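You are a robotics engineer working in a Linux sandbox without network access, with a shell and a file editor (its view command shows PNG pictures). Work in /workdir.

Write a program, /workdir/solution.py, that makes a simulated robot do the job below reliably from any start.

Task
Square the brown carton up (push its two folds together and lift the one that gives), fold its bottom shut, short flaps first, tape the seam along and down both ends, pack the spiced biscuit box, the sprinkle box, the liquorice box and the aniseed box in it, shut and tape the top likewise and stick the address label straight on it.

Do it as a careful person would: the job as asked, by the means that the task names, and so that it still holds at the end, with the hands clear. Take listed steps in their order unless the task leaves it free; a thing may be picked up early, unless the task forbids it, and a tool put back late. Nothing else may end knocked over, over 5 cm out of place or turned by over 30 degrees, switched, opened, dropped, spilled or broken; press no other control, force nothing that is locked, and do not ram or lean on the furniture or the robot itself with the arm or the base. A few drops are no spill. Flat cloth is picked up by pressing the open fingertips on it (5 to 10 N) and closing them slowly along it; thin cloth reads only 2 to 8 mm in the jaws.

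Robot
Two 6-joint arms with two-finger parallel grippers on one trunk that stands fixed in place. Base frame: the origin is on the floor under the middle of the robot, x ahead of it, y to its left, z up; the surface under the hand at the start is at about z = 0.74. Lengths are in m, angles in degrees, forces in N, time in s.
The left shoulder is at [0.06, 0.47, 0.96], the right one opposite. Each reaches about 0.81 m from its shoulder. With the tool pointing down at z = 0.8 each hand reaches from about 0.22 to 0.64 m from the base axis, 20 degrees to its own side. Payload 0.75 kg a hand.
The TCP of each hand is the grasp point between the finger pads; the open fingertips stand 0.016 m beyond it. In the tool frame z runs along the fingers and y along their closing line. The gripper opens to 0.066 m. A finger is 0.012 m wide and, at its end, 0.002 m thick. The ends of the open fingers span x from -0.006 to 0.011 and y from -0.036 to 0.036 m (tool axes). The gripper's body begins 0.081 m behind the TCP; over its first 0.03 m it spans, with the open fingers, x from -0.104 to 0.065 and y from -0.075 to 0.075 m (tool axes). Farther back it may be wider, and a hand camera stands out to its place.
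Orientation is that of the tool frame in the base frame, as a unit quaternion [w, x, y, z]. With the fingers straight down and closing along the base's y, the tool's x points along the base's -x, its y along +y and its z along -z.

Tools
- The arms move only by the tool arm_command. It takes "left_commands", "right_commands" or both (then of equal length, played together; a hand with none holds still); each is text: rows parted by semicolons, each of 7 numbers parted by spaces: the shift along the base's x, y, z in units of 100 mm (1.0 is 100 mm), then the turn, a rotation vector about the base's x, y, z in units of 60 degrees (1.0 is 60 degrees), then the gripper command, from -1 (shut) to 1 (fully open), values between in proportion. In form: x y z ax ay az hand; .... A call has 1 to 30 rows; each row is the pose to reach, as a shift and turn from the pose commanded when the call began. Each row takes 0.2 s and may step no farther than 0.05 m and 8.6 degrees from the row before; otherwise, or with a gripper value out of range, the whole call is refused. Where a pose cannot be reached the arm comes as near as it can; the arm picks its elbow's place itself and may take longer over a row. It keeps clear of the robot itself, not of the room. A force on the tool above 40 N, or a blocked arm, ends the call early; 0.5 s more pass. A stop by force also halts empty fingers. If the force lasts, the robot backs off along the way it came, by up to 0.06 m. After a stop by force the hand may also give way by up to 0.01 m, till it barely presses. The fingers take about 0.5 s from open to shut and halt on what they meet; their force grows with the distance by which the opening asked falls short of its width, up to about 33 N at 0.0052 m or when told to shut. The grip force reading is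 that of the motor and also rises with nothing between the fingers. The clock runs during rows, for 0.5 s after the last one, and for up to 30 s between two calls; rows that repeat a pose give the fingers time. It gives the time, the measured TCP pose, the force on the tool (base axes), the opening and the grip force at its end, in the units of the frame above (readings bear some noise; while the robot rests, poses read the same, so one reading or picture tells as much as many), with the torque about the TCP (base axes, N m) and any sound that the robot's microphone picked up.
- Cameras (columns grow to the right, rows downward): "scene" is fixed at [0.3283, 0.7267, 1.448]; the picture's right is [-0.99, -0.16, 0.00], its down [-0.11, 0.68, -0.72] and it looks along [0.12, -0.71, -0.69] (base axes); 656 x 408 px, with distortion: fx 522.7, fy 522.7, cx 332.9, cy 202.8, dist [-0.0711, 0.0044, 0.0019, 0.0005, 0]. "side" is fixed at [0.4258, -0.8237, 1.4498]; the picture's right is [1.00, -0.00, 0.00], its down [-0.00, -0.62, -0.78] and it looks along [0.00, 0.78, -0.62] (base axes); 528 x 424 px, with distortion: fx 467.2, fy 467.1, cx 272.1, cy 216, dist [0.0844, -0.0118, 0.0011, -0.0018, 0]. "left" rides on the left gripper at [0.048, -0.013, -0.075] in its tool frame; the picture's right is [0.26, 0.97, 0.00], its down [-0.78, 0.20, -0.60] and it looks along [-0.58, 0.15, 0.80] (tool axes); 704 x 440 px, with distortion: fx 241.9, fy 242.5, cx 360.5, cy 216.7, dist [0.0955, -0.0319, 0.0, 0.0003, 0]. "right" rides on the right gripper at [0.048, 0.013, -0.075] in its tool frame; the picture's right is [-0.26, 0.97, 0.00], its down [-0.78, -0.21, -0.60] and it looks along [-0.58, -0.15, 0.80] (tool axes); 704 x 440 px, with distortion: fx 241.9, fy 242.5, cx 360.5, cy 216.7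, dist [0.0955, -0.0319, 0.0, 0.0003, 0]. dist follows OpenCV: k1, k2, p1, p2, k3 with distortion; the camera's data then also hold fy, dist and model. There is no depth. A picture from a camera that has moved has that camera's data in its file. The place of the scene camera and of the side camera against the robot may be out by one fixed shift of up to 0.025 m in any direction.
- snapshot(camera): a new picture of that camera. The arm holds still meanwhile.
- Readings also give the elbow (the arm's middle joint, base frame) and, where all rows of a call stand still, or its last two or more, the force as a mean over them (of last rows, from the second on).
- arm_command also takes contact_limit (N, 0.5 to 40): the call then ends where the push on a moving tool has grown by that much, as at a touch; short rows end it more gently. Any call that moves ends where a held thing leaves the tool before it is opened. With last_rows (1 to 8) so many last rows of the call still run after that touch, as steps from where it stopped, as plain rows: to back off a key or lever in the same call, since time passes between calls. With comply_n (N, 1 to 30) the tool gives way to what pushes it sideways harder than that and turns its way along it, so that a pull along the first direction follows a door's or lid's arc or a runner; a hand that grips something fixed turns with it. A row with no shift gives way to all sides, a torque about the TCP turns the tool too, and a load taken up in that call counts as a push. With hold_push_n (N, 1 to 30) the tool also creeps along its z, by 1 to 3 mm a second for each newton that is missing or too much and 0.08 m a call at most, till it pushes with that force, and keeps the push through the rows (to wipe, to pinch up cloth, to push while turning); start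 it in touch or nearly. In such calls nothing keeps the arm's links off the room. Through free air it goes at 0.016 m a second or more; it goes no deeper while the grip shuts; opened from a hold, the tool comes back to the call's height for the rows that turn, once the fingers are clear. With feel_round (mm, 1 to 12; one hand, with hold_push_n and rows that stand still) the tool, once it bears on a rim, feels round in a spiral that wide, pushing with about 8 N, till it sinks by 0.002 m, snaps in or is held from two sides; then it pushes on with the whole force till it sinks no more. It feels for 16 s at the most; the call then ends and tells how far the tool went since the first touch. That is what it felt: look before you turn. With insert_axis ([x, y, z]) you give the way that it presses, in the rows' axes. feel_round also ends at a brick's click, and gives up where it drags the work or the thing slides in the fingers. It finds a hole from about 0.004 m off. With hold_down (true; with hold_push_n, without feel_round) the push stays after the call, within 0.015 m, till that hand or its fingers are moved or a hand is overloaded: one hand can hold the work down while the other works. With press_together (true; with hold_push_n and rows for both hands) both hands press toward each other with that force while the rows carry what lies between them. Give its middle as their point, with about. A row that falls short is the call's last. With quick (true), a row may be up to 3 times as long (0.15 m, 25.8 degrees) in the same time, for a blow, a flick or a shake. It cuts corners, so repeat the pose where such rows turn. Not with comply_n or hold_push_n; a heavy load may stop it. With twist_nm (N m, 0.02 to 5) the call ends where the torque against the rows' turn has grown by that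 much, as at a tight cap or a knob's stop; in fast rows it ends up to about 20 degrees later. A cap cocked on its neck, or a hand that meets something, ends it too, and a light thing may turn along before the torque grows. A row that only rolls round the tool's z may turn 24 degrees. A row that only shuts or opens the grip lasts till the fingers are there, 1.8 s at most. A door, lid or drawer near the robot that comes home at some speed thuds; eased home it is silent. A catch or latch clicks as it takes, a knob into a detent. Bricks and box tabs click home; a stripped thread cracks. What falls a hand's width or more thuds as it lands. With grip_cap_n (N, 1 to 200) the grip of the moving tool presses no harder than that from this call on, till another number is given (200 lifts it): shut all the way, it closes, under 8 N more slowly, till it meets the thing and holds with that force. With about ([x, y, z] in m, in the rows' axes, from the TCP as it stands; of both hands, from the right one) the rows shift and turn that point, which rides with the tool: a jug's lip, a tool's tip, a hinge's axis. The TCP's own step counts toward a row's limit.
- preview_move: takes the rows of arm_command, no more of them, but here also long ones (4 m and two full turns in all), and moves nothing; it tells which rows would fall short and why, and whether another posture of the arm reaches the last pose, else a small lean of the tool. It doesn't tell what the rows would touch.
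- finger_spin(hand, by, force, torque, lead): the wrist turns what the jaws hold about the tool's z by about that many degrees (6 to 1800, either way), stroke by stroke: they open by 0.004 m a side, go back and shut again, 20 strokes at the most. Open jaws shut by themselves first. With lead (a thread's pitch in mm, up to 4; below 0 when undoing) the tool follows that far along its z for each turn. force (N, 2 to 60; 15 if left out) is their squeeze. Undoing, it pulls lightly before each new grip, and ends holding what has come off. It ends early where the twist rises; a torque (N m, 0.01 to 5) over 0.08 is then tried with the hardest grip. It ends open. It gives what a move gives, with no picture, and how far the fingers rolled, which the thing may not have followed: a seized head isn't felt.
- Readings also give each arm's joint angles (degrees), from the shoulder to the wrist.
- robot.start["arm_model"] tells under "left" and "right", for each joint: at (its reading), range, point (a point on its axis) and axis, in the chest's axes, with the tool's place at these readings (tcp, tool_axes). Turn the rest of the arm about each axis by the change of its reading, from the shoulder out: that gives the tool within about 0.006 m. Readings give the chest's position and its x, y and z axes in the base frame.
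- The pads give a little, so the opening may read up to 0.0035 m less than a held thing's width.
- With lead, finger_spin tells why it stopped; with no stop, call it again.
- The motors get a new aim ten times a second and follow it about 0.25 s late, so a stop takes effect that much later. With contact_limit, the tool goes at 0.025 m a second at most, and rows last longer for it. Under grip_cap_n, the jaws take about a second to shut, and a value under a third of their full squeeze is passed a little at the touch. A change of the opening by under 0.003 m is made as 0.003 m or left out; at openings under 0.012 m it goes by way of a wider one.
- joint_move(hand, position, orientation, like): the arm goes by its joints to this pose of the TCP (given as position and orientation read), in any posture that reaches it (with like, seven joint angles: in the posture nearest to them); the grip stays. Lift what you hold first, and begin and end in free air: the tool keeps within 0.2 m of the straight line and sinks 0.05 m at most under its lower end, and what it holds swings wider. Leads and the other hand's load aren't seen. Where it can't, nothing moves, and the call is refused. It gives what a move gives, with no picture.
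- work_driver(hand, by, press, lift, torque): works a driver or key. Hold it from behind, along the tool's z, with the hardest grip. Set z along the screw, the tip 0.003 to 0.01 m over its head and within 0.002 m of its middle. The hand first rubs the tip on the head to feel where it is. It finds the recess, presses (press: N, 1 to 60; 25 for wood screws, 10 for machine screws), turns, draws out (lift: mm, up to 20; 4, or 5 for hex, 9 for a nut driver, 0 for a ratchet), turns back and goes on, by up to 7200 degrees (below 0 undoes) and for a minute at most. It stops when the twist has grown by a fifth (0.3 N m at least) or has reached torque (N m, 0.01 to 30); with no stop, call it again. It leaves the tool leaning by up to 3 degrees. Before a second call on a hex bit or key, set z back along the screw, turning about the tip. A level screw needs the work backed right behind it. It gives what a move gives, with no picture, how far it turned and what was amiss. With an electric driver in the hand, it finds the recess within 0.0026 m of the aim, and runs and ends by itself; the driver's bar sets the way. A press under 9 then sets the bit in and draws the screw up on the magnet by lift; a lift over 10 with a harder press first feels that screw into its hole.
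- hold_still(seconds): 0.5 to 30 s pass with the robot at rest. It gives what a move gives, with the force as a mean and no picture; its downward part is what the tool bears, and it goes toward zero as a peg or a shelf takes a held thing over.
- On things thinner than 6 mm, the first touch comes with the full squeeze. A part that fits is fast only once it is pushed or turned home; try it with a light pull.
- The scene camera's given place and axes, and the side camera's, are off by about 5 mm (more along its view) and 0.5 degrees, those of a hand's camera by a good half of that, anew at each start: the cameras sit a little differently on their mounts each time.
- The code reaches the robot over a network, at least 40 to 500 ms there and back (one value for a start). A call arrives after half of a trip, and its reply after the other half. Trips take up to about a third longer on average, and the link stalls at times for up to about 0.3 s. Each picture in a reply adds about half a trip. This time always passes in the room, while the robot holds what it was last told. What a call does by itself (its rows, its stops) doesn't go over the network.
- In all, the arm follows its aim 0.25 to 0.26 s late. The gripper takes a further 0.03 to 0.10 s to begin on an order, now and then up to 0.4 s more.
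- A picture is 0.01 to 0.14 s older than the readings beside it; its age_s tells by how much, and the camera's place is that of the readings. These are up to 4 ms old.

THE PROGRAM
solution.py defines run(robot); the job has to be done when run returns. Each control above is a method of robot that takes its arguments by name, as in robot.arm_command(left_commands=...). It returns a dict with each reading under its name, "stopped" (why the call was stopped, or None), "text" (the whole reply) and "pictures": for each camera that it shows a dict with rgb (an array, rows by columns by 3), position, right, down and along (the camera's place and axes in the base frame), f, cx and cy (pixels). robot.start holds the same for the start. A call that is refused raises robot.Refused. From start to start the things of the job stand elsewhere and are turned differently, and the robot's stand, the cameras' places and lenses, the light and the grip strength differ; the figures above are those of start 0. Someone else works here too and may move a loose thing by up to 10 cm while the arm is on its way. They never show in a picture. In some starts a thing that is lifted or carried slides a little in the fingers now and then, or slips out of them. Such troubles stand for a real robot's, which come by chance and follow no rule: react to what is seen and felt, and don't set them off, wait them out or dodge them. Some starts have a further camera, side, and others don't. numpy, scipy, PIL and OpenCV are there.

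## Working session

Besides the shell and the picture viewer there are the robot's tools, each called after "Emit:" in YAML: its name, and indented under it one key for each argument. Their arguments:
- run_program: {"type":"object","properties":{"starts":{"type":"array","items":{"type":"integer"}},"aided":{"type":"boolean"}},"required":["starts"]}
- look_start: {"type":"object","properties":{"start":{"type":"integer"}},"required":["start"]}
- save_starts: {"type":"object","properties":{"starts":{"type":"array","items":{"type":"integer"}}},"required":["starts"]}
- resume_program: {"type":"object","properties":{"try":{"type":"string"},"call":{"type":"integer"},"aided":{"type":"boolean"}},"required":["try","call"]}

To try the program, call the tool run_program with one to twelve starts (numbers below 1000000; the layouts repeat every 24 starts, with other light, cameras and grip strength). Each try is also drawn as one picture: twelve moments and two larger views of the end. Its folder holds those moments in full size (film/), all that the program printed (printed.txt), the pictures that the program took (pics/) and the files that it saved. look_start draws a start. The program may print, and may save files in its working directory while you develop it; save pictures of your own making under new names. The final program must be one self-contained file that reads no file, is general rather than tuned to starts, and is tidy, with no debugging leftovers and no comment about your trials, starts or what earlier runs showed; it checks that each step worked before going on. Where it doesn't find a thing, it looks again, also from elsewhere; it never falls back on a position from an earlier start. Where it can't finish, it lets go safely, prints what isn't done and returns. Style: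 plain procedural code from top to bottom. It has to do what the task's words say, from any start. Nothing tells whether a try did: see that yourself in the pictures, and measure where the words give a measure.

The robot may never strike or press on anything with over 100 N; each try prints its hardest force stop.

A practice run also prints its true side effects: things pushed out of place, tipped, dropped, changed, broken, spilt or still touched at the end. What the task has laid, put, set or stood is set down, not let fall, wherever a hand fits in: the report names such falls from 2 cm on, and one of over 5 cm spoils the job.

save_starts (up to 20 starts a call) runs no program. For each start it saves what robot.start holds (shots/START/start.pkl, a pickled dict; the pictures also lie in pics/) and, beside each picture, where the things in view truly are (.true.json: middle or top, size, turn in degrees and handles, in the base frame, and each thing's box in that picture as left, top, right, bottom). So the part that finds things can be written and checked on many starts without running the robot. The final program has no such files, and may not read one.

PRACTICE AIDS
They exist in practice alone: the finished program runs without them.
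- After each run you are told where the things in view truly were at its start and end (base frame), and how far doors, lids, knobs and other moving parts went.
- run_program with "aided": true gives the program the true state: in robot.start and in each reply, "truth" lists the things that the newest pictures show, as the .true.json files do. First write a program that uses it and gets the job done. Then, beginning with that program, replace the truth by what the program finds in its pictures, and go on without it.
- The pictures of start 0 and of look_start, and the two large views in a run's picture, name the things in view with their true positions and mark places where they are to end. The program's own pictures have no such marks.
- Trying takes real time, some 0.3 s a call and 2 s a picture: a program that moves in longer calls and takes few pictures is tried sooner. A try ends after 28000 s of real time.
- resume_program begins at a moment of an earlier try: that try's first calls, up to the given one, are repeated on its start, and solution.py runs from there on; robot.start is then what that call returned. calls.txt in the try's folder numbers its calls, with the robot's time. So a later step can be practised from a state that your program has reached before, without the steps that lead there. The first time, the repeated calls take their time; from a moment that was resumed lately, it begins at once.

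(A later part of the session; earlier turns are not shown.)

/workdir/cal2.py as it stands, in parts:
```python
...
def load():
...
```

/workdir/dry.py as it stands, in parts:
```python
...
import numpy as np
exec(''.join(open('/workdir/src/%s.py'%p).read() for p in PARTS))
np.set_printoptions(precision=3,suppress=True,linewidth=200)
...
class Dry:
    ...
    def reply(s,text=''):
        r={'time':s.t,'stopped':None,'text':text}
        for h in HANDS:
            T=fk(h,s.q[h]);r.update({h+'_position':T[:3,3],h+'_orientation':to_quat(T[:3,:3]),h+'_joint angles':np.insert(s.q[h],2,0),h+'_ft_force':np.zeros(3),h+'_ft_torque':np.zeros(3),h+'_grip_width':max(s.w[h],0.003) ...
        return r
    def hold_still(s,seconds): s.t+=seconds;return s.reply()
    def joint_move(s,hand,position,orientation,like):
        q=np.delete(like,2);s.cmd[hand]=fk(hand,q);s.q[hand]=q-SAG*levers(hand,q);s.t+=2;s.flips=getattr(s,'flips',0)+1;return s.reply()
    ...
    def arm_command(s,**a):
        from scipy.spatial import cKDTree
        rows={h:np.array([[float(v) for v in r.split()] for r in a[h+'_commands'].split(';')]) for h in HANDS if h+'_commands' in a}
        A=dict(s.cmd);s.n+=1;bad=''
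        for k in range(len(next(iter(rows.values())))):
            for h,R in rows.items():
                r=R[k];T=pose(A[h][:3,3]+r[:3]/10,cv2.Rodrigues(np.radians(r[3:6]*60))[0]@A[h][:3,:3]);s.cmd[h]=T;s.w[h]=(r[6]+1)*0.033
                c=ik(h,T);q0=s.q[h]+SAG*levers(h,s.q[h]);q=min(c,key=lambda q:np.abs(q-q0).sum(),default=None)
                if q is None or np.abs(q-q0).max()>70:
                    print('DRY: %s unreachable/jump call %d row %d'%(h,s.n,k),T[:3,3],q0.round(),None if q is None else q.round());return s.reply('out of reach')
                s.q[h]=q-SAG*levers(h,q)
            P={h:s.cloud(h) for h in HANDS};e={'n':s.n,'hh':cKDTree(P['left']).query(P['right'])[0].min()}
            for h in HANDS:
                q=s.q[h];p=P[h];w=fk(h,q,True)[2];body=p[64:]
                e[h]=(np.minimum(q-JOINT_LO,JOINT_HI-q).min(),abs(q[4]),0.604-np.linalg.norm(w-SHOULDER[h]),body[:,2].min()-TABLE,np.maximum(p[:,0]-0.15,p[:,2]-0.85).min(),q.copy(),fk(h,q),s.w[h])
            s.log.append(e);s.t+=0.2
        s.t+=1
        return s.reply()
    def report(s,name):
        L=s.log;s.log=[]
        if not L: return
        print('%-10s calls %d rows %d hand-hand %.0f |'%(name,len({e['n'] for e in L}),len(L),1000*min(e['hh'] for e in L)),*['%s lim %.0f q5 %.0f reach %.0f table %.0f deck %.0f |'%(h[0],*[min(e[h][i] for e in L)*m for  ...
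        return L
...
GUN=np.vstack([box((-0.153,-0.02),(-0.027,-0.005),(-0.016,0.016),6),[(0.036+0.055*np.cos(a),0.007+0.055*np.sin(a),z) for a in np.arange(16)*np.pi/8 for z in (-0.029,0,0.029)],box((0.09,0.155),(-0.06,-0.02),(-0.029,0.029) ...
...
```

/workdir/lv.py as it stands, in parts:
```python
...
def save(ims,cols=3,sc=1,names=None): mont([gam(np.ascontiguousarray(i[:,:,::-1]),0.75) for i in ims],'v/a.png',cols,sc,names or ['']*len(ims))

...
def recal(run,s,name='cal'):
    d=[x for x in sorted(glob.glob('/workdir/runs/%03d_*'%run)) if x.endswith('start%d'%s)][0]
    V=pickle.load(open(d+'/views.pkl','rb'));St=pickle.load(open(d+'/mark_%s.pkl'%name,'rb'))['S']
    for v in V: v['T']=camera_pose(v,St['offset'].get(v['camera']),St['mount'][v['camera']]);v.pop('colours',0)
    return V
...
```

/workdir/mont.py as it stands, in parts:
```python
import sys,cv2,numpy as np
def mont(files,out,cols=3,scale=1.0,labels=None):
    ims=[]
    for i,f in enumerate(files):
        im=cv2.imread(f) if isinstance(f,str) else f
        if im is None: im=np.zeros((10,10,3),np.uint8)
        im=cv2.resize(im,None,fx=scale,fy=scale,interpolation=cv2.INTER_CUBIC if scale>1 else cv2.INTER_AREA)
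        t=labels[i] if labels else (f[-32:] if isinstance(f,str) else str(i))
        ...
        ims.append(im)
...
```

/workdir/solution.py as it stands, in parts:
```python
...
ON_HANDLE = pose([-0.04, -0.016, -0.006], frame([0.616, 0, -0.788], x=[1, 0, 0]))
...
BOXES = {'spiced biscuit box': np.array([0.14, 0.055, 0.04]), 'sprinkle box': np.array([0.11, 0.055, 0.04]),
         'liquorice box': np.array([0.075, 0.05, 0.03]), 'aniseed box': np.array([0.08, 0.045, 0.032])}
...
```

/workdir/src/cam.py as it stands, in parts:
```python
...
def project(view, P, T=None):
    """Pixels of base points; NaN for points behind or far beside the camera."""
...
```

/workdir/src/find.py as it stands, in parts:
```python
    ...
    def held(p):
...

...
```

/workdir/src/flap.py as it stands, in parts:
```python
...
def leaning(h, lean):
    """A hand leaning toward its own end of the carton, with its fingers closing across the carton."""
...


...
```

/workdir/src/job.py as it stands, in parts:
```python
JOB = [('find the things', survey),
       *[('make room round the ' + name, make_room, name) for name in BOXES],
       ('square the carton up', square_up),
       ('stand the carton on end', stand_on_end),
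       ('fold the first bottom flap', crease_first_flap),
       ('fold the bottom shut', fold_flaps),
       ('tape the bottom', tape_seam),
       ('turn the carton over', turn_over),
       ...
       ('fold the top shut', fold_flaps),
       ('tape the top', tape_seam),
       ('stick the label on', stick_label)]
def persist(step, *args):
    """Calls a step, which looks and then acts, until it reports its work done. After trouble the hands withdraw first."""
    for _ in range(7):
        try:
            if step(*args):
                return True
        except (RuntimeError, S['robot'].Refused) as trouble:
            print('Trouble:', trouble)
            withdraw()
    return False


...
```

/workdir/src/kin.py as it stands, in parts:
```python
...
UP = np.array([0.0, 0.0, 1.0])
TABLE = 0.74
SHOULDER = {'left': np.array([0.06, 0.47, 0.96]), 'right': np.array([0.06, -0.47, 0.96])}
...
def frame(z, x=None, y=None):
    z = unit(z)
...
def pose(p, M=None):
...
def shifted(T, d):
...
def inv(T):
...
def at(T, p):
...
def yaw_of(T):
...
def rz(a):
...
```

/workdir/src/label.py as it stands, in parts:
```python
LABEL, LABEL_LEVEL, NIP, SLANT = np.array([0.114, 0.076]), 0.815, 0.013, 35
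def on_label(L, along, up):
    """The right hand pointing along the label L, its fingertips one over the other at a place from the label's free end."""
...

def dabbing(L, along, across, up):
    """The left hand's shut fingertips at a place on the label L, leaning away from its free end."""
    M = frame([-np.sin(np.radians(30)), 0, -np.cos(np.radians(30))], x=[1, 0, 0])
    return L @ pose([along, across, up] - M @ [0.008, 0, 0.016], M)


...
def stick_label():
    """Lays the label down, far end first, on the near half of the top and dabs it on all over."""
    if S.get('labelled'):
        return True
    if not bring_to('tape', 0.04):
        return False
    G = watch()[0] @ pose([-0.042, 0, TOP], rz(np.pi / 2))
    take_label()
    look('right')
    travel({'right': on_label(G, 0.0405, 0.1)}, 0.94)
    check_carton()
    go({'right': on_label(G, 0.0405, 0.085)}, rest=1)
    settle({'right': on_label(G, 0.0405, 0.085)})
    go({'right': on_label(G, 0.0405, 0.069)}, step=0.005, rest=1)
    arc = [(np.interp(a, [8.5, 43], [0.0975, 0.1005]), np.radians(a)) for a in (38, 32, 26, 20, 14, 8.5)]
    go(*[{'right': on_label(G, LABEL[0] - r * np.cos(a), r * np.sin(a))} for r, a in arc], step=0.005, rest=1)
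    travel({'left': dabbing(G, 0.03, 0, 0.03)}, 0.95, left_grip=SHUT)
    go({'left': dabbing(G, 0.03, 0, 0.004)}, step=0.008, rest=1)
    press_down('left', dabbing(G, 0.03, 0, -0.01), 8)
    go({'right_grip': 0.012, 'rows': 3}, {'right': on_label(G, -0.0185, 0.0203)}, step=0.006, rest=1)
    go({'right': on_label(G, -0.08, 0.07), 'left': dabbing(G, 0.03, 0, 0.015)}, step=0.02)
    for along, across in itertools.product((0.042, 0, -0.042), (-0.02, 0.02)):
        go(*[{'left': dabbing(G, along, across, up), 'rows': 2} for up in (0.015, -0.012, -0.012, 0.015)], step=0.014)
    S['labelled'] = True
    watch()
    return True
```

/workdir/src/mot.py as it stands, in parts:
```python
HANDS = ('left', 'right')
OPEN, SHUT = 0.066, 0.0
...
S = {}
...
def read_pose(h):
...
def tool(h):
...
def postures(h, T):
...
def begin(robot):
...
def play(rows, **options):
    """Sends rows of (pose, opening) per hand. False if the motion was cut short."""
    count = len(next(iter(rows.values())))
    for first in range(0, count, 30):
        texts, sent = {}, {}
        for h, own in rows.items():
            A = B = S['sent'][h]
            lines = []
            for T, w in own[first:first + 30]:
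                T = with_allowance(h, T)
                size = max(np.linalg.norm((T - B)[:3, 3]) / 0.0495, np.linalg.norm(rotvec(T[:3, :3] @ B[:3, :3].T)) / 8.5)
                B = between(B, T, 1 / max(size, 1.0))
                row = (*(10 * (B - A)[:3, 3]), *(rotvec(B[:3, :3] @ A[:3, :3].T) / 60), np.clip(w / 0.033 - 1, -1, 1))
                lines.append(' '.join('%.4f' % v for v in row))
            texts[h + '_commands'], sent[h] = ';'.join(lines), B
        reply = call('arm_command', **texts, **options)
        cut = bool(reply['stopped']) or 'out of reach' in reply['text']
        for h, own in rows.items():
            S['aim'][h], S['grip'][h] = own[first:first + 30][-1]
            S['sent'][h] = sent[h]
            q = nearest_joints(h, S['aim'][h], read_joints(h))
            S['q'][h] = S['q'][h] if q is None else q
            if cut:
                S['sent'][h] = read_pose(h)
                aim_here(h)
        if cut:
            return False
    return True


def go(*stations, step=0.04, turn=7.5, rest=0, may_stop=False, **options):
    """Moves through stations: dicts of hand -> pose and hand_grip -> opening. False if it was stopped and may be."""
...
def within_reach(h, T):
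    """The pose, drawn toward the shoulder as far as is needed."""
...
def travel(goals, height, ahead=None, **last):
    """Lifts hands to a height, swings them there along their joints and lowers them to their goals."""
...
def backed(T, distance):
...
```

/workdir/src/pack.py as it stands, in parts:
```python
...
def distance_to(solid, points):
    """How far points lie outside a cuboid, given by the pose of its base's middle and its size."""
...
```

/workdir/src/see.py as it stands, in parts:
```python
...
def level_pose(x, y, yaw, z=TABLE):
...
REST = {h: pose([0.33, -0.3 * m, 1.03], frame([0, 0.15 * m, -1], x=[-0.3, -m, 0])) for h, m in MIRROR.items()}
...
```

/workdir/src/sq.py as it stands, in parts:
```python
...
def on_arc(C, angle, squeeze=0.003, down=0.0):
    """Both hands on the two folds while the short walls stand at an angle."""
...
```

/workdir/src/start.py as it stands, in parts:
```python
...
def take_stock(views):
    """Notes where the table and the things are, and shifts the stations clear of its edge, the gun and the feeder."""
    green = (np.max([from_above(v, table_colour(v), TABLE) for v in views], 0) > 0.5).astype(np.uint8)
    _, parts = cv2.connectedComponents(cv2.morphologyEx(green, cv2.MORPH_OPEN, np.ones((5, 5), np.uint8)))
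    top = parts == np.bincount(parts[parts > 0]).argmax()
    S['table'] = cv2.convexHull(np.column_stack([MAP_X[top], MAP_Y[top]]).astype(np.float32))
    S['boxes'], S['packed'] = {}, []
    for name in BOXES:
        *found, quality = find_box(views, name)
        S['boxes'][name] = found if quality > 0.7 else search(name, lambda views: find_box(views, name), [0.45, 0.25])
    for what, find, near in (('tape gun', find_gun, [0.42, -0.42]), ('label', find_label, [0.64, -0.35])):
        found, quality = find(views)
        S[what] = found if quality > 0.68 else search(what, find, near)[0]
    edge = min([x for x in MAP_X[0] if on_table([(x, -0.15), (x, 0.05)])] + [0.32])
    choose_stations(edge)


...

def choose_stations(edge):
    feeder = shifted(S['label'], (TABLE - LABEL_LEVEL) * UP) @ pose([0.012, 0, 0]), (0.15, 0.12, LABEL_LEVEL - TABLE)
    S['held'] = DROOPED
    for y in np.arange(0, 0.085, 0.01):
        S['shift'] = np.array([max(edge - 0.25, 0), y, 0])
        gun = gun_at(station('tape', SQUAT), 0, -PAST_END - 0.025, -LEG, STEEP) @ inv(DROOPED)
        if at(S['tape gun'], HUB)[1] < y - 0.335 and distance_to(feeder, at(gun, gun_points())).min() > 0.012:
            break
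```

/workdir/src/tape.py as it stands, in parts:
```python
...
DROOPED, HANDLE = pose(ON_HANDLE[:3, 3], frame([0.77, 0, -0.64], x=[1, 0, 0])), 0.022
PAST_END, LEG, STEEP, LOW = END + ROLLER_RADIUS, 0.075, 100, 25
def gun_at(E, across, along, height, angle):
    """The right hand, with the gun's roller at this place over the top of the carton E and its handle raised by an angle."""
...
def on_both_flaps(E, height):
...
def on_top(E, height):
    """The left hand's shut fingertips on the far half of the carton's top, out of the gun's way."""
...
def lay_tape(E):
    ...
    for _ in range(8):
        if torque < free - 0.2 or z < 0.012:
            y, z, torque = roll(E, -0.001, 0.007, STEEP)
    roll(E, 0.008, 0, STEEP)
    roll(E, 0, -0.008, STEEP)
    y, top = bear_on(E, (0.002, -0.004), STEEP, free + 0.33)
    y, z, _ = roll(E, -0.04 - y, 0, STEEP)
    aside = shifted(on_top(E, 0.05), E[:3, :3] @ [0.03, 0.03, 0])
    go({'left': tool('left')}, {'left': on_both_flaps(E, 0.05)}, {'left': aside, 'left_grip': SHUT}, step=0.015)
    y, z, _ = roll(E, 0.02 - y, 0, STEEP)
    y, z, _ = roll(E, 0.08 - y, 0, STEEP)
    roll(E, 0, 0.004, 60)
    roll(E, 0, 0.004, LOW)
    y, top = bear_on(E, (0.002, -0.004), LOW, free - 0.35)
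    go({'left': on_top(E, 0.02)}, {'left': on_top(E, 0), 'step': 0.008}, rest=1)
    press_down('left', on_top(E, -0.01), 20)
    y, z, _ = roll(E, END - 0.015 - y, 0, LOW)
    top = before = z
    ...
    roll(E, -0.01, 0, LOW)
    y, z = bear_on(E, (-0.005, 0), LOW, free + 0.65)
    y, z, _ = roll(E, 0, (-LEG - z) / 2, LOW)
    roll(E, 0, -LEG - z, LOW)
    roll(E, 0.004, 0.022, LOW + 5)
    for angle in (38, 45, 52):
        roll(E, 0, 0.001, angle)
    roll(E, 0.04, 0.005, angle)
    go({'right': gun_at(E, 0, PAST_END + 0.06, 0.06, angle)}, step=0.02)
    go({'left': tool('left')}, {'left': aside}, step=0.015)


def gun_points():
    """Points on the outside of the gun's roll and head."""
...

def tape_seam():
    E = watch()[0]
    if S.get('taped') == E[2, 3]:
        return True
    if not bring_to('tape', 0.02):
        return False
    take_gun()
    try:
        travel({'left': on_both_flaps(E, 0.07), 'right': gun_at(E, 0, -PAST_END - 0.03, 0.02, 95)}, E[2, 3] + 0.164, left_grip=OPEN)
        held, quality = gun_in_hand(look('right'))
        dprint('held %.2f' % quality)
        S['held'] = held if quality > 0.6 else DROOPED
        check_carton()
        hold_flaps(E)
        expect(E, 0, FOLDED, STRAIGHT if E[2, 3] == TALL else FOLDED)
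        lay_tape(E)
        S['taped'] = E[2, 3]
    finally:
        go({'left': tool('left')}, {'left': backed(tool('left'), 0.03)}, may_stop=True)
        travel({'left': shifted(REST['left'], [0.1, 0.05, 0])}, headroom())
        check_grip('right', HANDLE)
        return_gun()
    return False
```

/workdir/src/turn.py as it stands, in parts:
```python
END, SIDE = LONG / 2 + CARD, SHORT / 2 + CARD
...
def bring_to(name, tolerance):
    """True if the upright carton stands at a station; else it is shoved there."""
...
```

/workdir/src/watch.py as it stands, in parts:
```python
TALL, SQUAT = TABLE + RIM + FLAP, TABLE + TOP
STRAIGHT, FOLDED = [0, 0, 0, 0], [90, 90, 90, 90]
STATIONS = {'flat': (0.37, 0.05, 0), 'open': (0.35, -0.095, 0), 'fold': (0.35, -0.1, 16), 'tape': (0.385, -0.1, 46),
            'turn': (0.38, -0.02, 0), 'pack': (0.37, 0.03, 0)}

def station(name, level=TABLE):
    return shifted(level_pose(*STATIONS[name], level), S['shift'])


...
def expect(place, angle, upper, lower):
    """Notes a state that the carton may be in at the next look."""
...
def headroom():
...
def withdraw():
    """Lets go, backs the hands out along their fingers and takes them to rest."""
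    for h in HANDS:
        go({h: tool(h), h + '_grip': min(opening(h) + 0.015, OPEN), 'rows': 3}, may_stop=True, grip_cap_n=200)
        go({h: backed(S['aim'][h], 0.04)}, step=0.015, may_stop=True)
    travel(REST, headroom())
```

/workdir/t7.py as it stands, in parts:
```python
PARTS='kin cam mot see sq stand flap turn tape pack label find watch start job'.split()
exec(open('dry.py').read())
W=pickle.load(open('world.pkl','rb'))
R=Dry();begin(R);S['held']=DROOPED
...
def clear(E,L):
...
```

View /workdir/v/a.png

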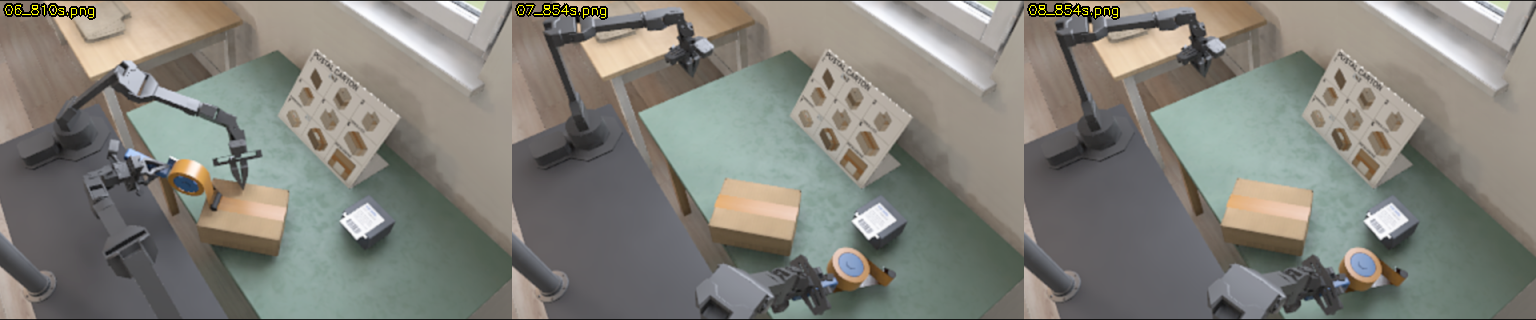

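```bash
cd /workdir; cat > t10.py <<'E'
exec(open('lv.py').read())
V=recal(101,0)
ims=[]
for v in V:
    if v['camera'] in ('scene','side') and len(ims)<2 or v['camera'] in HANDS and v['T'][0,2]<-0.0 and len(ims)<4:
        im=v['rgb'].copy()
        for (x,z),c in (((0.15,0.85),(255,0,0)),((0.12,0.80),(0,255,0)),((0.10,0.85),(0,128,255))):
            for p in project(v,np.linspace([x,-0.6,z],[x,0.6,z],60)):
                if np.isfinite(p).all(): cv2.circle(im,(int(p[0]),int(p[1])),1,c,-1)
        ims.append(im)
save(ims,2,1)
E
python3 t10.py
```

```text
(no output)
```

View /workdir/v/a.png

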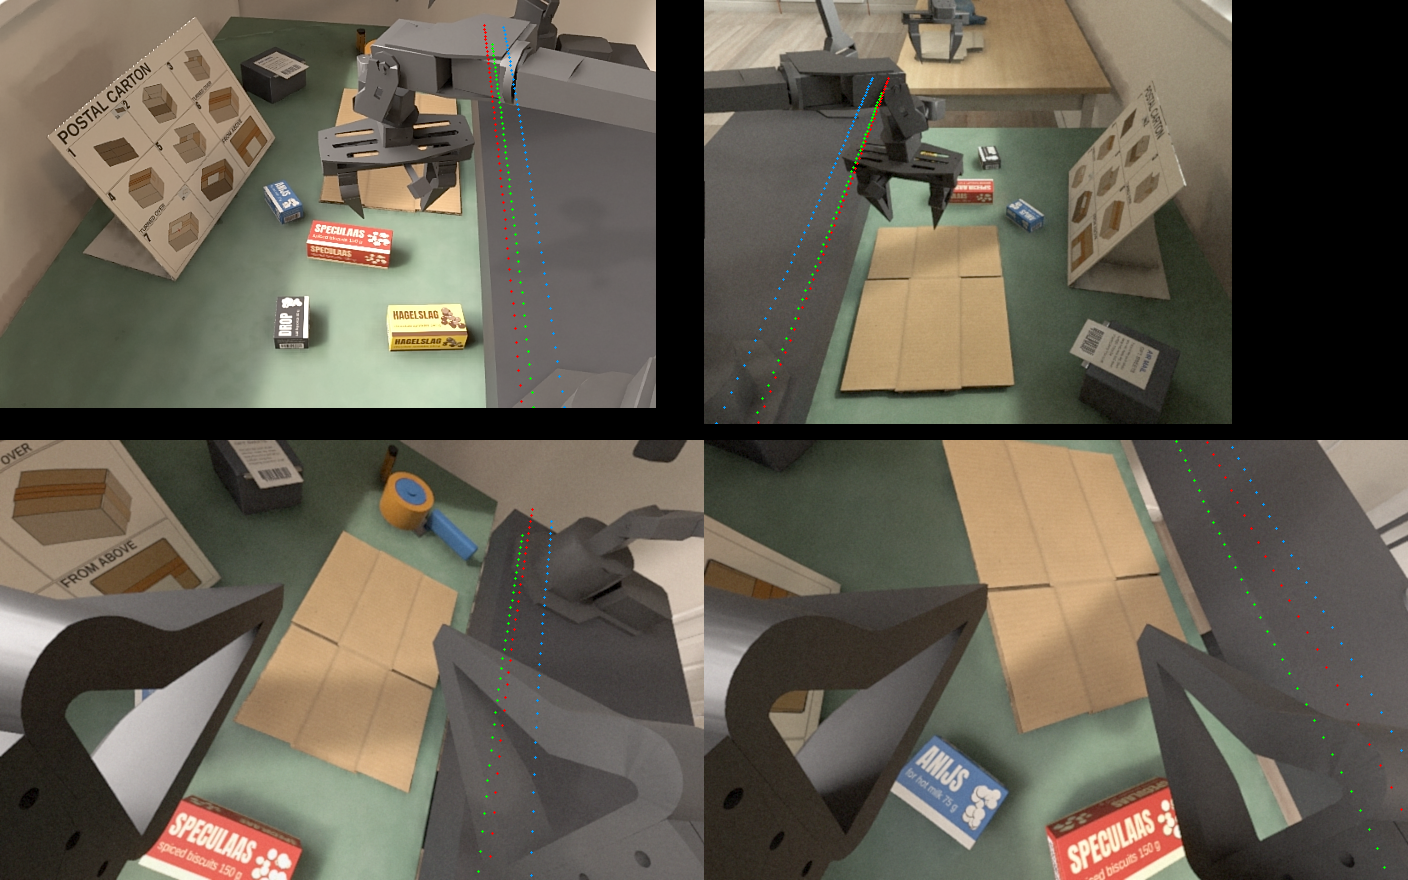

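```bash
cd /workdir; python3 - <<'E'
def sub(f,a,b,n=1):
    s=open('/workdir/src/'+f).read(); assert s.count(a)>=1,(f,a); open('/workdir/src/'+f,'w').write(s.replace(a,b) if n==0 else s.replace(a,b,n))
s=open('/workdir/src/start.py').read()
s=s[:s.index('def choose_stations')]+'''def choose_stations(edge):
    """Shifts the places where the carton is worked on clear of the table's edge, the gun and the label feeder."""
    S['shift'] = np.array([max(edge - 0.25, 0), np.clip(at(S['tape gun'], HUB)[1] + 0.34, 0, 0.07), 0])
    S['stations'] = {name: np.add(place, S['shift']) for name, place in STATIONS.items()}
    feeder = shifted(S['label'], (TABLE - LABEL_LEVEL) * UP) @ pose([0.012, 0, 0]), (0.15, 0.12, LABEL_LEVEL - TABLE)
    for y in np.arange(S['shift'][1], 0.1, 0.01):
        S['stations']['tape top'] = np.add(STATIONS['tape top'], [S['shift'][0] + 0.12 * y, y, 150 * y])
        if y == S['shift'][1]:
            S['stations']['tape bottom'] = S['stations']['tape top']
        gun = gun_at(station('tape top', SQUAT), 0, -PAST_END - 0.02, -LEG, STEEP) @ inv(S['held'])
        if distance_to(feeder, at(gun, gun_points())).min() > 0.012:
            break
'''
s=s.replace("    S['boxes'], S['packed'] = {}, []\n","    S['boxes'], S['packed'], S['held'] = {}, [], DROOPED\n")
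open('/workdir/src/start.py','w').write(s)
sub('watch.py',"'tape': (0.385, -0.1, 46)","'tape top': (0.385, -0.1, 48)")
sub('watch.py',"return shifted(level_pose(*STATIONS[name], level), S['shift'])","return level_pose(*S['stations'][name], level)")
sub('tape.py',"def tape_seam():","def tape_seam(where):")
sub('tape.py',"bring_to('tape', 0.02)","bring_to(where, 0.02)")
sub('tape.py',"    go({'right': gun_at(E, 0, PAST_END + 0.06, 0.06, angle)}, step=0.02)","    go({'right': within_reach('right', gun_at(E, 0, PAST_END + 0.05, 0.05, angle))}, step=0.02)")
sub('tape.py',"    go({'left': tool('left')}, {'left': on_both_flaps(E, 0.05)}, {'left': aside, 'left_grip': SHUT}, step=0.015)\n","    go({'left': tool('left')}, {'left': on_both_flaps(E, 0.05)}, step=0.015)\n    travel({'left': aside}, aside[2, 3], {'left': [on_top(E, 0)]}, left_grip=SHUT)\n")
sub('label.py',"bring_to('tape', 0.04)","bring_to('tape top', 0.04)")
sub('job.py',"('tape the bottom', tape_seam)","('tape the bottom', tape_seam, 'tape bottom')")
sub('job.py',"('tape the top', tape_seam)","('tape the top', tape_seam, 'tape top')")
E
cat > t6.py <<'E'
PARTS='kin cam mot see sq stand flap turn tape pack label find watch start job'.split()
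exec(open('dry.py').read())
import time
W=pickle.load(open('world.pkl','rb'))
def check_carton(): pass
def check_grip(*a): pass
def look_round(): return []
def look(c): return None
def find_box(v,n,near=None): return (*S['boxes'][n],0.9)
def find_gun(v): return S['tape gun'],0.9
def fit_label(*a): return S['label'],0.9
def gun_in_hand(v): return DROOPED,0.9
def look_for_box(n): pass
def carton_state(v): return 0.9,S['maybe'][0]
def push_folds(C,h):
    travel(on_arc(C,3,-0.01),0.88);return True
def press_down(h,T,n): go({h:T})
def lay_tape(E):
    def g(*a): go({'right':gun_at(E,0,*a)},step=0.01,turn=4)
    g(-PAST_END-0.012,-0.08,100);g(-PAST_END+0.03,-0.08,100);g(-PAST_END+0.02,0.03,100);g(-0.04,0,100)
    aside = shifted(on_top(E, 0.05), E[:3, :3] @ [0.03, 0.03, 0])
    R.held['right']=at(inv(DROOPED),GUN)
    go({'left': on_both_flaps(E, 0.05)}, step=0.015)
    travel({'left': aside}, aside[2, 3], {'left': [on_top(E, 0)]}, left_grip=SHUT)
    g(0.085,0.005,100);g(0.085,0.01,60);g(0.085,0.005,25);go({'left':on_top(E,0)});g(END+0.012,0,25);g(END-0.02,-0.075,25);g(END,-0.04,52);g(END+0.04,-0.035,52)
    go({'right': within_reach('right', gun_at(E, 0, PAST_END + 0.05, 0.05, 52))}, step=0.02);go({'left':aside});R.held.clear()
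_sw=swing_round
def swing_round(B,size):
    _sw(B,size);n=[k for k,v in S['boxes'].items() if v[0] is B][0];OUTP.append('nudge')
    h=min(HANDS,key=lambda h:np.linalg.norm(B[:3,3]-SHOULDER[h]));o=(B[:3,3]-SHOULDER[h]);a=np.degrees(np.arctan2(o[1],o[0]));d=(a-yaw_of(B)+90)%180-90
    S['boxes'][n]=level_pose(*B[:2,3],yaw_of(B)+d-np.sign(d)*min(17,abs(d)/2)),size
for s in map(int,sys.argv[2:]) if sys.argv[2:] else W:
    w=W[s];R=Dry();begin(R);t=time.time();OUTP=[]
    S.update({'boxes':{n:(B,BOXES[n]) for n,B in w['B'].items()},'packed':[],'maybe':[],'tape gun':w['G'],'label':w['L'],'held':DROOPED})
    S['table']=np.array([[w['edge'],-0.7],[0.8,-0.7],[0.8,w['left']],[w['edge'],w['left']]],np.float32)
    expect(w['C'],2,STRAIGHT,STRAIGHT);choose_stations(w['edge']);print('==',s,S['shift'][:2],S['stations']['tape top'])
    for what,step,*args in JOB[1:]:
        for k in range(5):
            try:
                if step(*args): break
            except RuntimeError as e: print('  !',what,e);withdraw()
        else: print('  FAIL',what)
        L=R.log
        if L and (sys.argv[1]=='v' or min(e['hh'] for e in L)<0.02 or any(min(e[h][i] for e in L)<m for h in HANDS for i,m in enumerate((3,6,0.006,0.004)))): R.report(what[-16:])
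        R.log=[]
    print('  calls',R.n,'t %.0f'%R.t,'flips',getattr(R,'flips',0),OUTP,'%.0fs'%(time.time()-t),flush=True)
E
timeout 570 python3 t6.py v 0;timeout 400 python3 t6.py q 4 7 9 16 18
```

```text
== 0 [0. 0.] [ 0.385 -0.1   48.   ]
iced biscuit box calls 11 rows 61 hand-hand 160 | l lim 29 q5 39 reach 70 table 101 deck 172 | r lim 47 q5 79 reach 135 table 308 deck 191 |
 the aniseed box calls 11 rows 70 hand-hand 153 | l lim 8 q5 48 reach 23 table 68 deck 153 | r lim 47 q5 79 reach 135 table 308 deck 191 |
re the carton up calls 18 rows 272 hand-hand 104 | l lim 17 q5 26 reach 64 table 4 deck 107 | r lim 21 q5 26 reach 43 table 52 deck 118 |
he carton on end calls 5 rows 79 hand-hand 126 | l lim 41 q5 81 reach 79 table 304 deck 222 | r lim 21 q5 36 reach 34 table 136 deck 26 |
irst bottom flap calls 11 rows 105 hand-hand 59 | l lim 41 q5 33 reach 79 table 273 deck 131 | r lim 21 q5 65 reach 91 table 206 deck 138 |
 the bottom shut calls 17 rows 178 hand-hand 67 | l lim 40 q5 22 reach 48 table 193 deck 111 | r lim 21 q5 60 reach 96 table 202 deck 127 |
DRY: right unreachable/jump call 113 row 7 [ 0.314 -0.542  0.858] [ -11.  -23.  160.  -53.    8. -119.] [ -11.  -16.  162. -125.    8.  -47.]
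  ! tape the bottom a move was cut short: out of reach
DRY: right unreachable/jump call 116 row 0 [ 0.315 -0.543  0.859] [ -11.  -23.  160.  -53.    8. -119.] [ -11.  -16.  162. -124.    8.  -47.]
tape the bottom calls 45 rows 377 hand-hand 41 | l lim 28 q5 37 reach 40 table 172 deck 103 | r lim 4 q5 6 reach 16 table 22 deck -16 |
 the carton over calls 25 rows 340 hand-hand 141 | l lim 17 q5 16 reach 21 table 42 deck 95 | r lim 20 q5 16 reach 92 table 42 deck 58 |
iced biscuit box calls 14 rows 108 hand-hand 153 | l lim 29 q5 39 reach 49 table 83 deck 130 | r lim 45 q5 81 reach 122 table 316 deck 227 |
the sprinkle box calls 15 rows 125 hand-hand 152 | l lim 21 q5 29 reach 49 table 85 deck 42 | r lim 45 q5 81 reach 122 table 316 deck 227 |
he liquorice box calls 17 rows 143 hand-hand 152 | l lim 32 q5 46 reach 50 table 94 deck 136 | r lim 45 q5 81 reach 122 table 316 deck 227 |
 the aniseed box calls 15 rows 104 hand-hand 155 | l lim 21 q5 60 reach 28 table 93 deck 144 | r lim 45 q5 81 reach 122 table 316 deck 227 |
e first top flap calls 10 rows 81 hand-hand 55 | l lim 38 q5 34 reach 52 table 189 deck 83 | r lim 21 q5 48 reach 64 table 125 deck 143 |
old the top shut calls 17 rows 173 hand-hand 66 | l lim 37 q5 37 reach 83 table 109 deck 109 | r lim 30 q5 31 reach 94 table 117 deck 82 |
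DRY: right unreachable/jump call 271 row 4 [ 0.314 -0.542  0.859] [ -11.  -23.  160.  -49.    8. -123.] [ -11.  -16.  162. -122.    7.  -50.]
  ! tape the top a move was cut short: out of reach
DRY: right unreachable/jump call 274 row 0 [ 0.315 -0.543  0.86 ] [ -11.  -23.  160.  -49.    8. -123.] [ -11.  -16.  162. -122.    7.  -50.]
tape the top calls 44 rows 377 hand-hand 41 | l lim 19 q5 26 reach 41 table 88 deck 85 | r lim 4 q5 4 reach 25 table 11 deck -29 |
DRY: left unreachable/jump call 304 row 2 [ 0.377 -0.144  0.878] [ 67.  62.  24. -13.  65.  28.] None
  ! stick the label on a move was cut short: out of reach
DRY: left unreachable/jump call 305 row 0 [ 0.382 -0.147  0.898] [ 67.  62.  24. -13.  65.  28.] None
DRY: left unreachable/jump call 335 row 1 [ 0.383 -0.151  0.92 ] [ 67.  62.  21. -13.  66.  27.] None
  ! stick the label on a move was cut short: out of reach
DRY: left unreachable/jump call 336 row 0 [ 0.387 -0.153  0.94 ] [ 67.  62.  21. -13.  66.  27.] None
DRY: left unreachable/jump call 337 row 0 [ 0.381 -0.151  0.977] [ 67.  62.  21. -13.  66.  27.] None
DRY: left unreachable/jump call 366 row 1 [ 0.381 -0.15   0.977] [ 67.  55.  24. -14.  64.  28.] None
  ! stick the label on a move was cut short: out of reach
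DRY: left unreachable/jump call 367 row 0 [ 0.384 -0.151  0.998] [ 67.  55.  24. -14.  64.  28.] None
DRY: left unreachable/jump call 368 row 0 [ 0.377 -0.147  1.034] [ 67.  55.  24. -14.  64.  28.] None
DRY: left unreachable/jump call 371 row 0 [ 0.375 -0.149  1.06 ] [ 67.  55.  24. -14.  64.  28.] None
== 4 [0. 0.] [ 0.391 -0.05  55.5  ]
tape the top calls 41 rows 372 hand-hand 41 | l lim 19 q5 21 reach 41 table 88 deck 88 | r lim 14 q5 5 reach 22 table 10 deck -29 |
DRY: right unreachable/jump call 291 row 3 [ 0.492 -0.168  0.924] [ 21.  64.  27.  50. 116. -22.] None
  ! stick the label on a move was cut short: out of reach
DRY: right unreachable/jump call 294 row 0 [ 0.495 -0.168  0.934] [ 21.  64.  27.  50. 116. -22.] None
DRY: right unreachable/jump call 295 row 0 [ 0.504 -0.174  0.942] [ 21.  64.  27.  50. 116. -22.] None
DRY: right unreachable/jump call 296 row 0 [ 0.506 -0.175  0.952] [ 21.  64.  27.  50. 116. -22.] NoneTraceback (most recent call last):
  File "/workdir/t6.py", line 40, in <module>
    if step(*args): break
       ~~~~^^^^^^^
  File "<string>", line 1476, in stick_label
  File "<string>", line 310, in go
RuntimeError: a move was cut short: out of reach

During handling of the above exception, another exception occurred:

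Traceback (most recent call last):
  File "/workdir/t6.py", line 41, in <module>
    except RuntimeError as e: print('  !',what,e);withdraw()
                                                  ~~~~~~~~^^
  File "<string>", line 1783, in withdraw
  File "<string>", line 389, in travel
  File "<string>", line 310, in go
RuntimeError: a move was cut short: out of reach
Traceback (most recent call last):
  File "/workdir/t6.py", line 40, in <module>
    if step(*args): break
       ~~~~^^^^^^^
  File "<string>", line 1474, in stick_label
  File "<string>", line 310, in go
RuntimeError: a move was cut short: out of reach

During handling of the above exception, another exception occurred:

Traceback (most recent call last):
  File "/workdir/t6.py", line 41, in <module>
    except RuntimeError as e: print('  !',what,e);withdraw()
                                                  ~~~~~~~~^^
  File "<string>", line 1783, in withdraw
  File "<string>", line 389, in travel
  File "<string>", line 310, in go
RuntimeError: a move was cut short: out of reach
```

```bash
cd /workdir; python3 - <<'E'
def sub(f,a,b,n=1):
    s=open('/workdir/src/'+f).read(); assert s.count(a)>=1,(f,a); open('/workdir/src/'+f,'w').write(s.replace(a,b) if n==0 else s.replace(a,b,n))
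sub('mot.py',"        cut = bool(reply['stopped']) or 'out of reach' in reply['text']\n","        short = max(np.linalg.norm((T - read_pose(h))[:3, 3]) for h, T in sent.items())\n        cut = bool(reply['stopped']) or 'out of reach' in reply['text'] and short > 0.04\n")
sub('watch.py',"go({h: backed(S['aim'][h], 0.04)}, step=0.015, may_stop=True)","go({h: within_reach(h, backed(S['aim'][h], 0.04))}, step=0.015, may_stop=True)")
sub('job.py','''    for _ in range(7):
        try:
            if step(*args):
                return True
        except (RuntimeError, S['robot'].Refused) as trouble:
            print('Trouble:', trouble)
            withdraw()
''','''    troubled = False
    for _ in range(7):
        try:
            if troubled:
                withdraw()
            troubled = False
            if step(*args):
                return True
        except (RuntimeError, S['robot'].Refused) as trouble:
            print('Trouble:', trouble)
            troubled = True
''')
sub('job.py','''            break
    withdraw()
''','''            break
    persist(withdraw)
''')
sub('watch.py',"    travel(REST, headroom())\n","    travel(REST, headroom())\n    return True\n")
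sub('watch.py',"'turn': (0.38","'label': (0.385, -0.1, 46), 'turn': (0.38")
sub('label.py',"bring_to('tape top', 0.04)","bring_to('label', 0.03)")
sub('label.py','''    go({'right': on_label(G, -0.08, 0.07), 'left': dabbing(G, 0.03, 0, 0.015)}, step=0.02)
    for along, across in itertools.product((0.042, 0, -0.042), (-0.02, 0.02)):
        go(*[{'left': dabbing(G, along, across, up), 'rows': 2} for up in (0.015, -0.012, -0.012, 0.015)], step=0.014)
''','''    go({'right': on_label(G, -0.025, 0.06), 'left': dabbing('left', G, 0.03, 0, 0.03)}, step=0.02)
    travel({'left': REST['left'], 'right': dabbing('right', G, 0.042, 0.02, 0.03)}, 0.92, right_grip=SHUT)
    for along, across in itertools.product((0.042, 0, -0.042), (0.02, -0.02)):
        go(*[{'right': dabbing('right', G, along, across, up), 'rows': 2} for up in (0.015, -0.012, -0.012, 0.015)], step=0.014)
''')
sub('label.py',"dabbing(G, 0.03","dabbing('left', G, 0.03",0)
sub('label.py','''def dabbing(L, along, across, up):
    """The left hand's shut fingertips at a place on the label L, leaning away from its free end."""
    M = frame([-np.sin(np.radians(30)), 0, -np.cos(np.radians(30))], x=[1, 0, 0])
''','''def dabbing(h, L, along, across, up):
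    """A hand's shut fingertips at a place on the label L."""
    M = rz(-np.pi / 2) @ leaning(h, 35 if h == 'left' else 10)
''')
s=open('/workdir/dry.py').read()
s=s.replace(";return s.reply('out of reach')",";bad='out of reach'\n                    if q is None: continue").replace("        s.t+=1\n        return s.reply()","        s.t+=1\n        return s.reply(bad)").replace("print('DRY:","bad or print('DRY:")
open('/workdir/dry.py','w').write(s)
E
cat > t9.py <<'E'
exec(open('t7.py').read().split('for x in')[0])
for s,w in W.items():
    H=w['G']@ON_HANDLE
    o=[min(postures('right',shifted(H,z*UP)),key=lambda q:-q[4],default=np.zeros(6)) for z in (0,0.03,0.06,0.09,0.12)]
    if min(abs(q[4]) for q in o)<16: print(s,o[0][:3].round(),*['%4.0f %3.0f |'%(q[3],q[4]) for q in o])
E
python3 t9.py; timeout 500 python3 t6.py q 0 4 7 9 16 18
```

```text
0 [-11.  21. 163.] -171  42 | -168  31 | -161  19 | -132   8 |  -48   8 |
1 [ 20.  21. 152.] -156  31 | -150  24 | -136  17 | -107  13 |  -68  13 |
2 [ -3.  21. 155.] -172  33 | -170  25 | -165  16 | -144   7 |  -49   5 |
3 [ -4.  21. 153.]  172  32 |  170  24 |  164  15 |  142   7 |   50   6 |
5 [ 20.  20. 160.] -157  38 | -151  29 | -137  20 | -106  14 |  -66  15 |
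6 [ 15.  20. 160.] -165  38 | -160  29 | -149  19 | -119  11 |  -62  11 |
7 [ -5.  29. 127.] -162  14 | -152  10 | -125   5 |  -60   5 |  -28  10 |
8 [ -9.  21. 164.]  175  43 |  173  31 |  168  19 |  148   7 |   32   7 |
16 [ 29.  23. 145.] -159  26 | -152  20 | -139  14 | -107   9 |  -62  10 |
17 [  8.  23. 143.] -152  25 | -144  20 | -127  15 |  -98  12 |  -64  13 |
19 [  3.  20. 160.] -169  38 | -166  28 | -158  18 | -132   9 |  -55   8 |
20 [-23.  22. 150.]  150  30 |  142  24 |  126  18 |  100  15 |   68  16 |
23 [ -4.  21. 164.] -175  43 | -173  31 | -169  19 | -150   7 |  -31   7 |
== 0 [0. 0.] [ 0.385 -0.1   48.   ]
DRY: right unreachable/jump call 113 row 7 [ 0.314 -0.542  0.858] [ -11.  -23.  160.  -53.    8. -119.] [ -11.  -16.  162. -125.    8.  -47.]
DRY: right unreachable/jump call 269 row 4 [ 0.314 -0.542  0.859] [ -11.  -23.  160.  -49.    8. -123.] [ -11.  -16.  162. -122.    7.  -50.]
tape the top calls 43 rows 396 hand-hand 41 | l lim 19 q5 26 reach 41 table 88 deck 85 | r lim 4 q5 4 reach 25 table 11 deck -29 |
  calls 303 t 897 flips 8 [] 15s
== 4 [0. 0.] [ 0.391 -0.05  55.5  ]
tape the top calls 41 rows 372 hand-hand 41 | l lim 19 q5 21 reach 41 table 88 deck 88 | r lim 14 q5 5 reach 22 table 10 deck -29 |
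  calls 306 t 902 flips 10 [] 15s
== 7 [0.046 0.   ] [ 0.431 -0.1   48.   ]
he liquorice box calls 18 rows 112 hand-hand 198 | l lim 7 q5 6 reach 39 table 27 deck 46 | r lim 47 q5 79 reach 135 table 308 deck 191 |
 the aniseed box calls 11 rows 75 hand-hand 274 | l lim 10 q5 5 reach 21 table 85 deck 59 | r lim 47 q5 79 reach 135 table 308 deck 191 |
DRY: left unreachable/jump call 42 row 11 [ 0.479 -0.032  0.829] [ 46.  60.  32.  16.  74. -52.] None
  ! square the carton up a move was cut short: out of reach
DRY: left unreachable/jump call 43 row 0 [ 0.502 -0.059  0.814] [ 46.  60.  32.  16.  74. -52.] None
DRY: left unreachable/jump call 44 row 0 [ 0.503 -0.049  0.831] [ 46.  60.  32.  16.  74. -52.] None
DRY: left unreachable/jump call 47 row 0 [ 0.494 -0.027  0.904] [ 46.  60.  32.  16.  74. -52.] None
DRY: left unreachable/jump call 48 row 10 [0.546 0.087 1.062] [ 29.  42.  31.  26.  88. -98.] None
  ! square the carton up a move was cut short: out of reach
DRY: left unreachable/jump call 49 row 0 [0.565 0.052 1.064] [ 29.  42.  31.  26.  88. -98.] None
DRY: left unreachable/jump call 50 row 0 [0.56  0.065 1.077] [ 29.  42.  31.  26.  88. -98.] None
DRY: left unreachable/jump call 53 row 0 [0.54  0.091 1.12 ] [ 29.  42.  31.  26.  88. -98.] NoneTraceback (most recent call last):
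  File "/workdir/t6.py", line 40, in <module>
    if step(*args): break
       ~~~~^^^^^^^
  File "<string>", line 784, in square_up
  File "<string>", line 1720, in watch
  File "<string>", line 390, in travel
  File "<string>", line 311, in go
RuntimeError: a move was cut short: out of reach

During handling of the above exception, another exception occurred:

Traceback (most recent call last):
  File "/workdir/t6.py", line 41, in <module>
    except RuntimeError as e: print('  !',what,e);withdraw()
                                                  ~~~~~~~~^^
  File "<string>", line 1785, in withdraw
  File "<string>", line 390, in travel
  File "<string>", line 311, in go
RuntimeError: a move was cut short: out of reach
```

```bash
cd /workdir; grep -h -A1 -i 'reach' runs/*/printed.txt | cut -c1-260 | head -20; grep -l -i 'out of reach' runs/*/printed.txt; grep -h 'STOP' runs/*/printed.txt | cut -c1-160 | sed 's/[0-9]\+/N/g' | sort | uniq -c
```

```text
left hand out of reach, approached as far as the arm can: row 3 (row 3: the arm is stretched; short by 0.03 m and 4.0 degrees)
right_position: [0.3275, -0.4504, 0.9972]
--
  TEXT 2 left hand out of reach, approached as far as the arm can: row 4 (row 4: the arm would meet the robot's body; short by 0.011 m and 0.0 degrees)
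  TEXT 2 right hand out of reach, approached as far as the arm can: row 4 (row 4: the arm would meet the robot's body; short by 0.012 m and 0.0 degrees)
l p[0.4   0.23  0.773] e[-4  0 -5] r[ 0.1  0.4 -0.3] F[-3  1 -1] w66.0 r p[ 0.401 -0.227  0.774] e[-2  4  2] r[0.3 0.1 0.5] F[3 2 0] w66.0
--
  TEXT 2 right hand out of reach, approached as far as the arm can: row 10 (row 10: the arm would meet the robot's body; short by 0.009 m and 0.0 degrees)
  TEXT 3 right hand out of reach, approached as far as the arm can: row 1 (row 1: the arm would meet the robot's body; short by 0.007 m and 1.0 degrees)
  TEXT 4 right hand out of reach, approached as far as the arm can: row 1 (row 1: the arm would meet the robot's body; short by 0.009 m and 1.0 degrees)
l p[0.437 0.078 0.778] e[ 4 -7 22] r[-2.2 -2.1  0.2] F[1 0 0] w0.0
--
every row is in reach
right hand would fall short: row 1 (row 1: the arm would meet the robot's body; short by 0.108 m and 0.0 degrees; no clear posture reaches the last pose from here)
down cam-back ['0.234b', '0.191b', '0.004?', '0.004?', '0.234b', '0.004?']
--
  TEXT 166 right hand out of reach, approached as far as the arm can: row 1 (row 1: joint 5 at its end (1 is at the shoulder); short by 0.01 m and 1.0 degrees)
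--
  TEXT 117 left hand out of reach, approached as far as the arm can: row 1 (row 1: joint 2 at its end (1 is at the shoulder); short by 0.005 m and 0.0 degrees)
TRIAL 5 15 0.01 f 6
runs/004_start8/printed.txt
runs/011_start10/printed.txt
runs/014_start10/printed.txt
runs/018_start3/printed.txt
runs/027_start18/printed.txt
runs/028_start18/printed.txt
runs/033_start18/printed.txt
runs/048_start18/printed.txt
runs/050_start18/printed.txt
runs/053_start18/printed.txt
runs/058_start18/printed.txt
runs/059_start18/printed.txt
runs/060_start18/printed.txt
runs/069_start18/printed.txt
runs/070_start18/printed.txt
runs/078_start18/printed.txt
runs/081_start18/printed.txt
runs/082_start18/printed.txt
runs/083_start18/printed.txt
runs/087_start18/printed.txt
runs/092_start18/printed.txt
runs/097_start18/printed.txt
runs/098_start18/printed.txt
runs/101_start4/printed.txt
runs/101_start7/printed.txt
      3   STOP N stopped in row N (left hand): the arm was blocked (hand on something outside); the commanded pose is now the measured one
      1   STOP N stopped in row N (left hand): the force on the tool changed by as much as was asked; the commanded pose now lies on the row's line, as far along as the
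      4   STOP N stopped in row N (left hand): the force on the tool passed its limit at N N (the readings are from after the stop); the commanded pose is now the me
      1   STOP N stopped in row N (left hand): the force on the tool passed its limit at N N (the readings are from after the stop); the commanded pose is now the mea
      1   STOP N stopped in row N (left hand): the held thing left the tool; the commanded pose is now the measured one
      5   STOP N stopped in row N (right hand): the arm was blocked (hand on something outside); the commanded pose is now the measured one
      5   STOP N stopped in row N (right hand): the arm was blocked; the commanded pose is now the measured one
      1   STOP N stopped in row N (right hand): the force on the tool changed by as much as was asked; the commanded pose now lies on the row's line, as far along as th
      1   STOP N stopped in row N (right hand): the force on the tool passed its limit at N N (the readings are from after the stop); the commanded pose is now the 
      7   STOP N stopped in row N (right hand): the force on the tool passed its limit at N N (the readings are from after the stop); the commanded pose is now the m
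     18   STOP N stopped in row N (right hand): the force on the tool passed its limit at N N (the readings are from after the stop); the commanded pose is now the me
      1   STOP N stopped in row N (right hand): the held thing left the tool; the commanded pose is now the measured one
```

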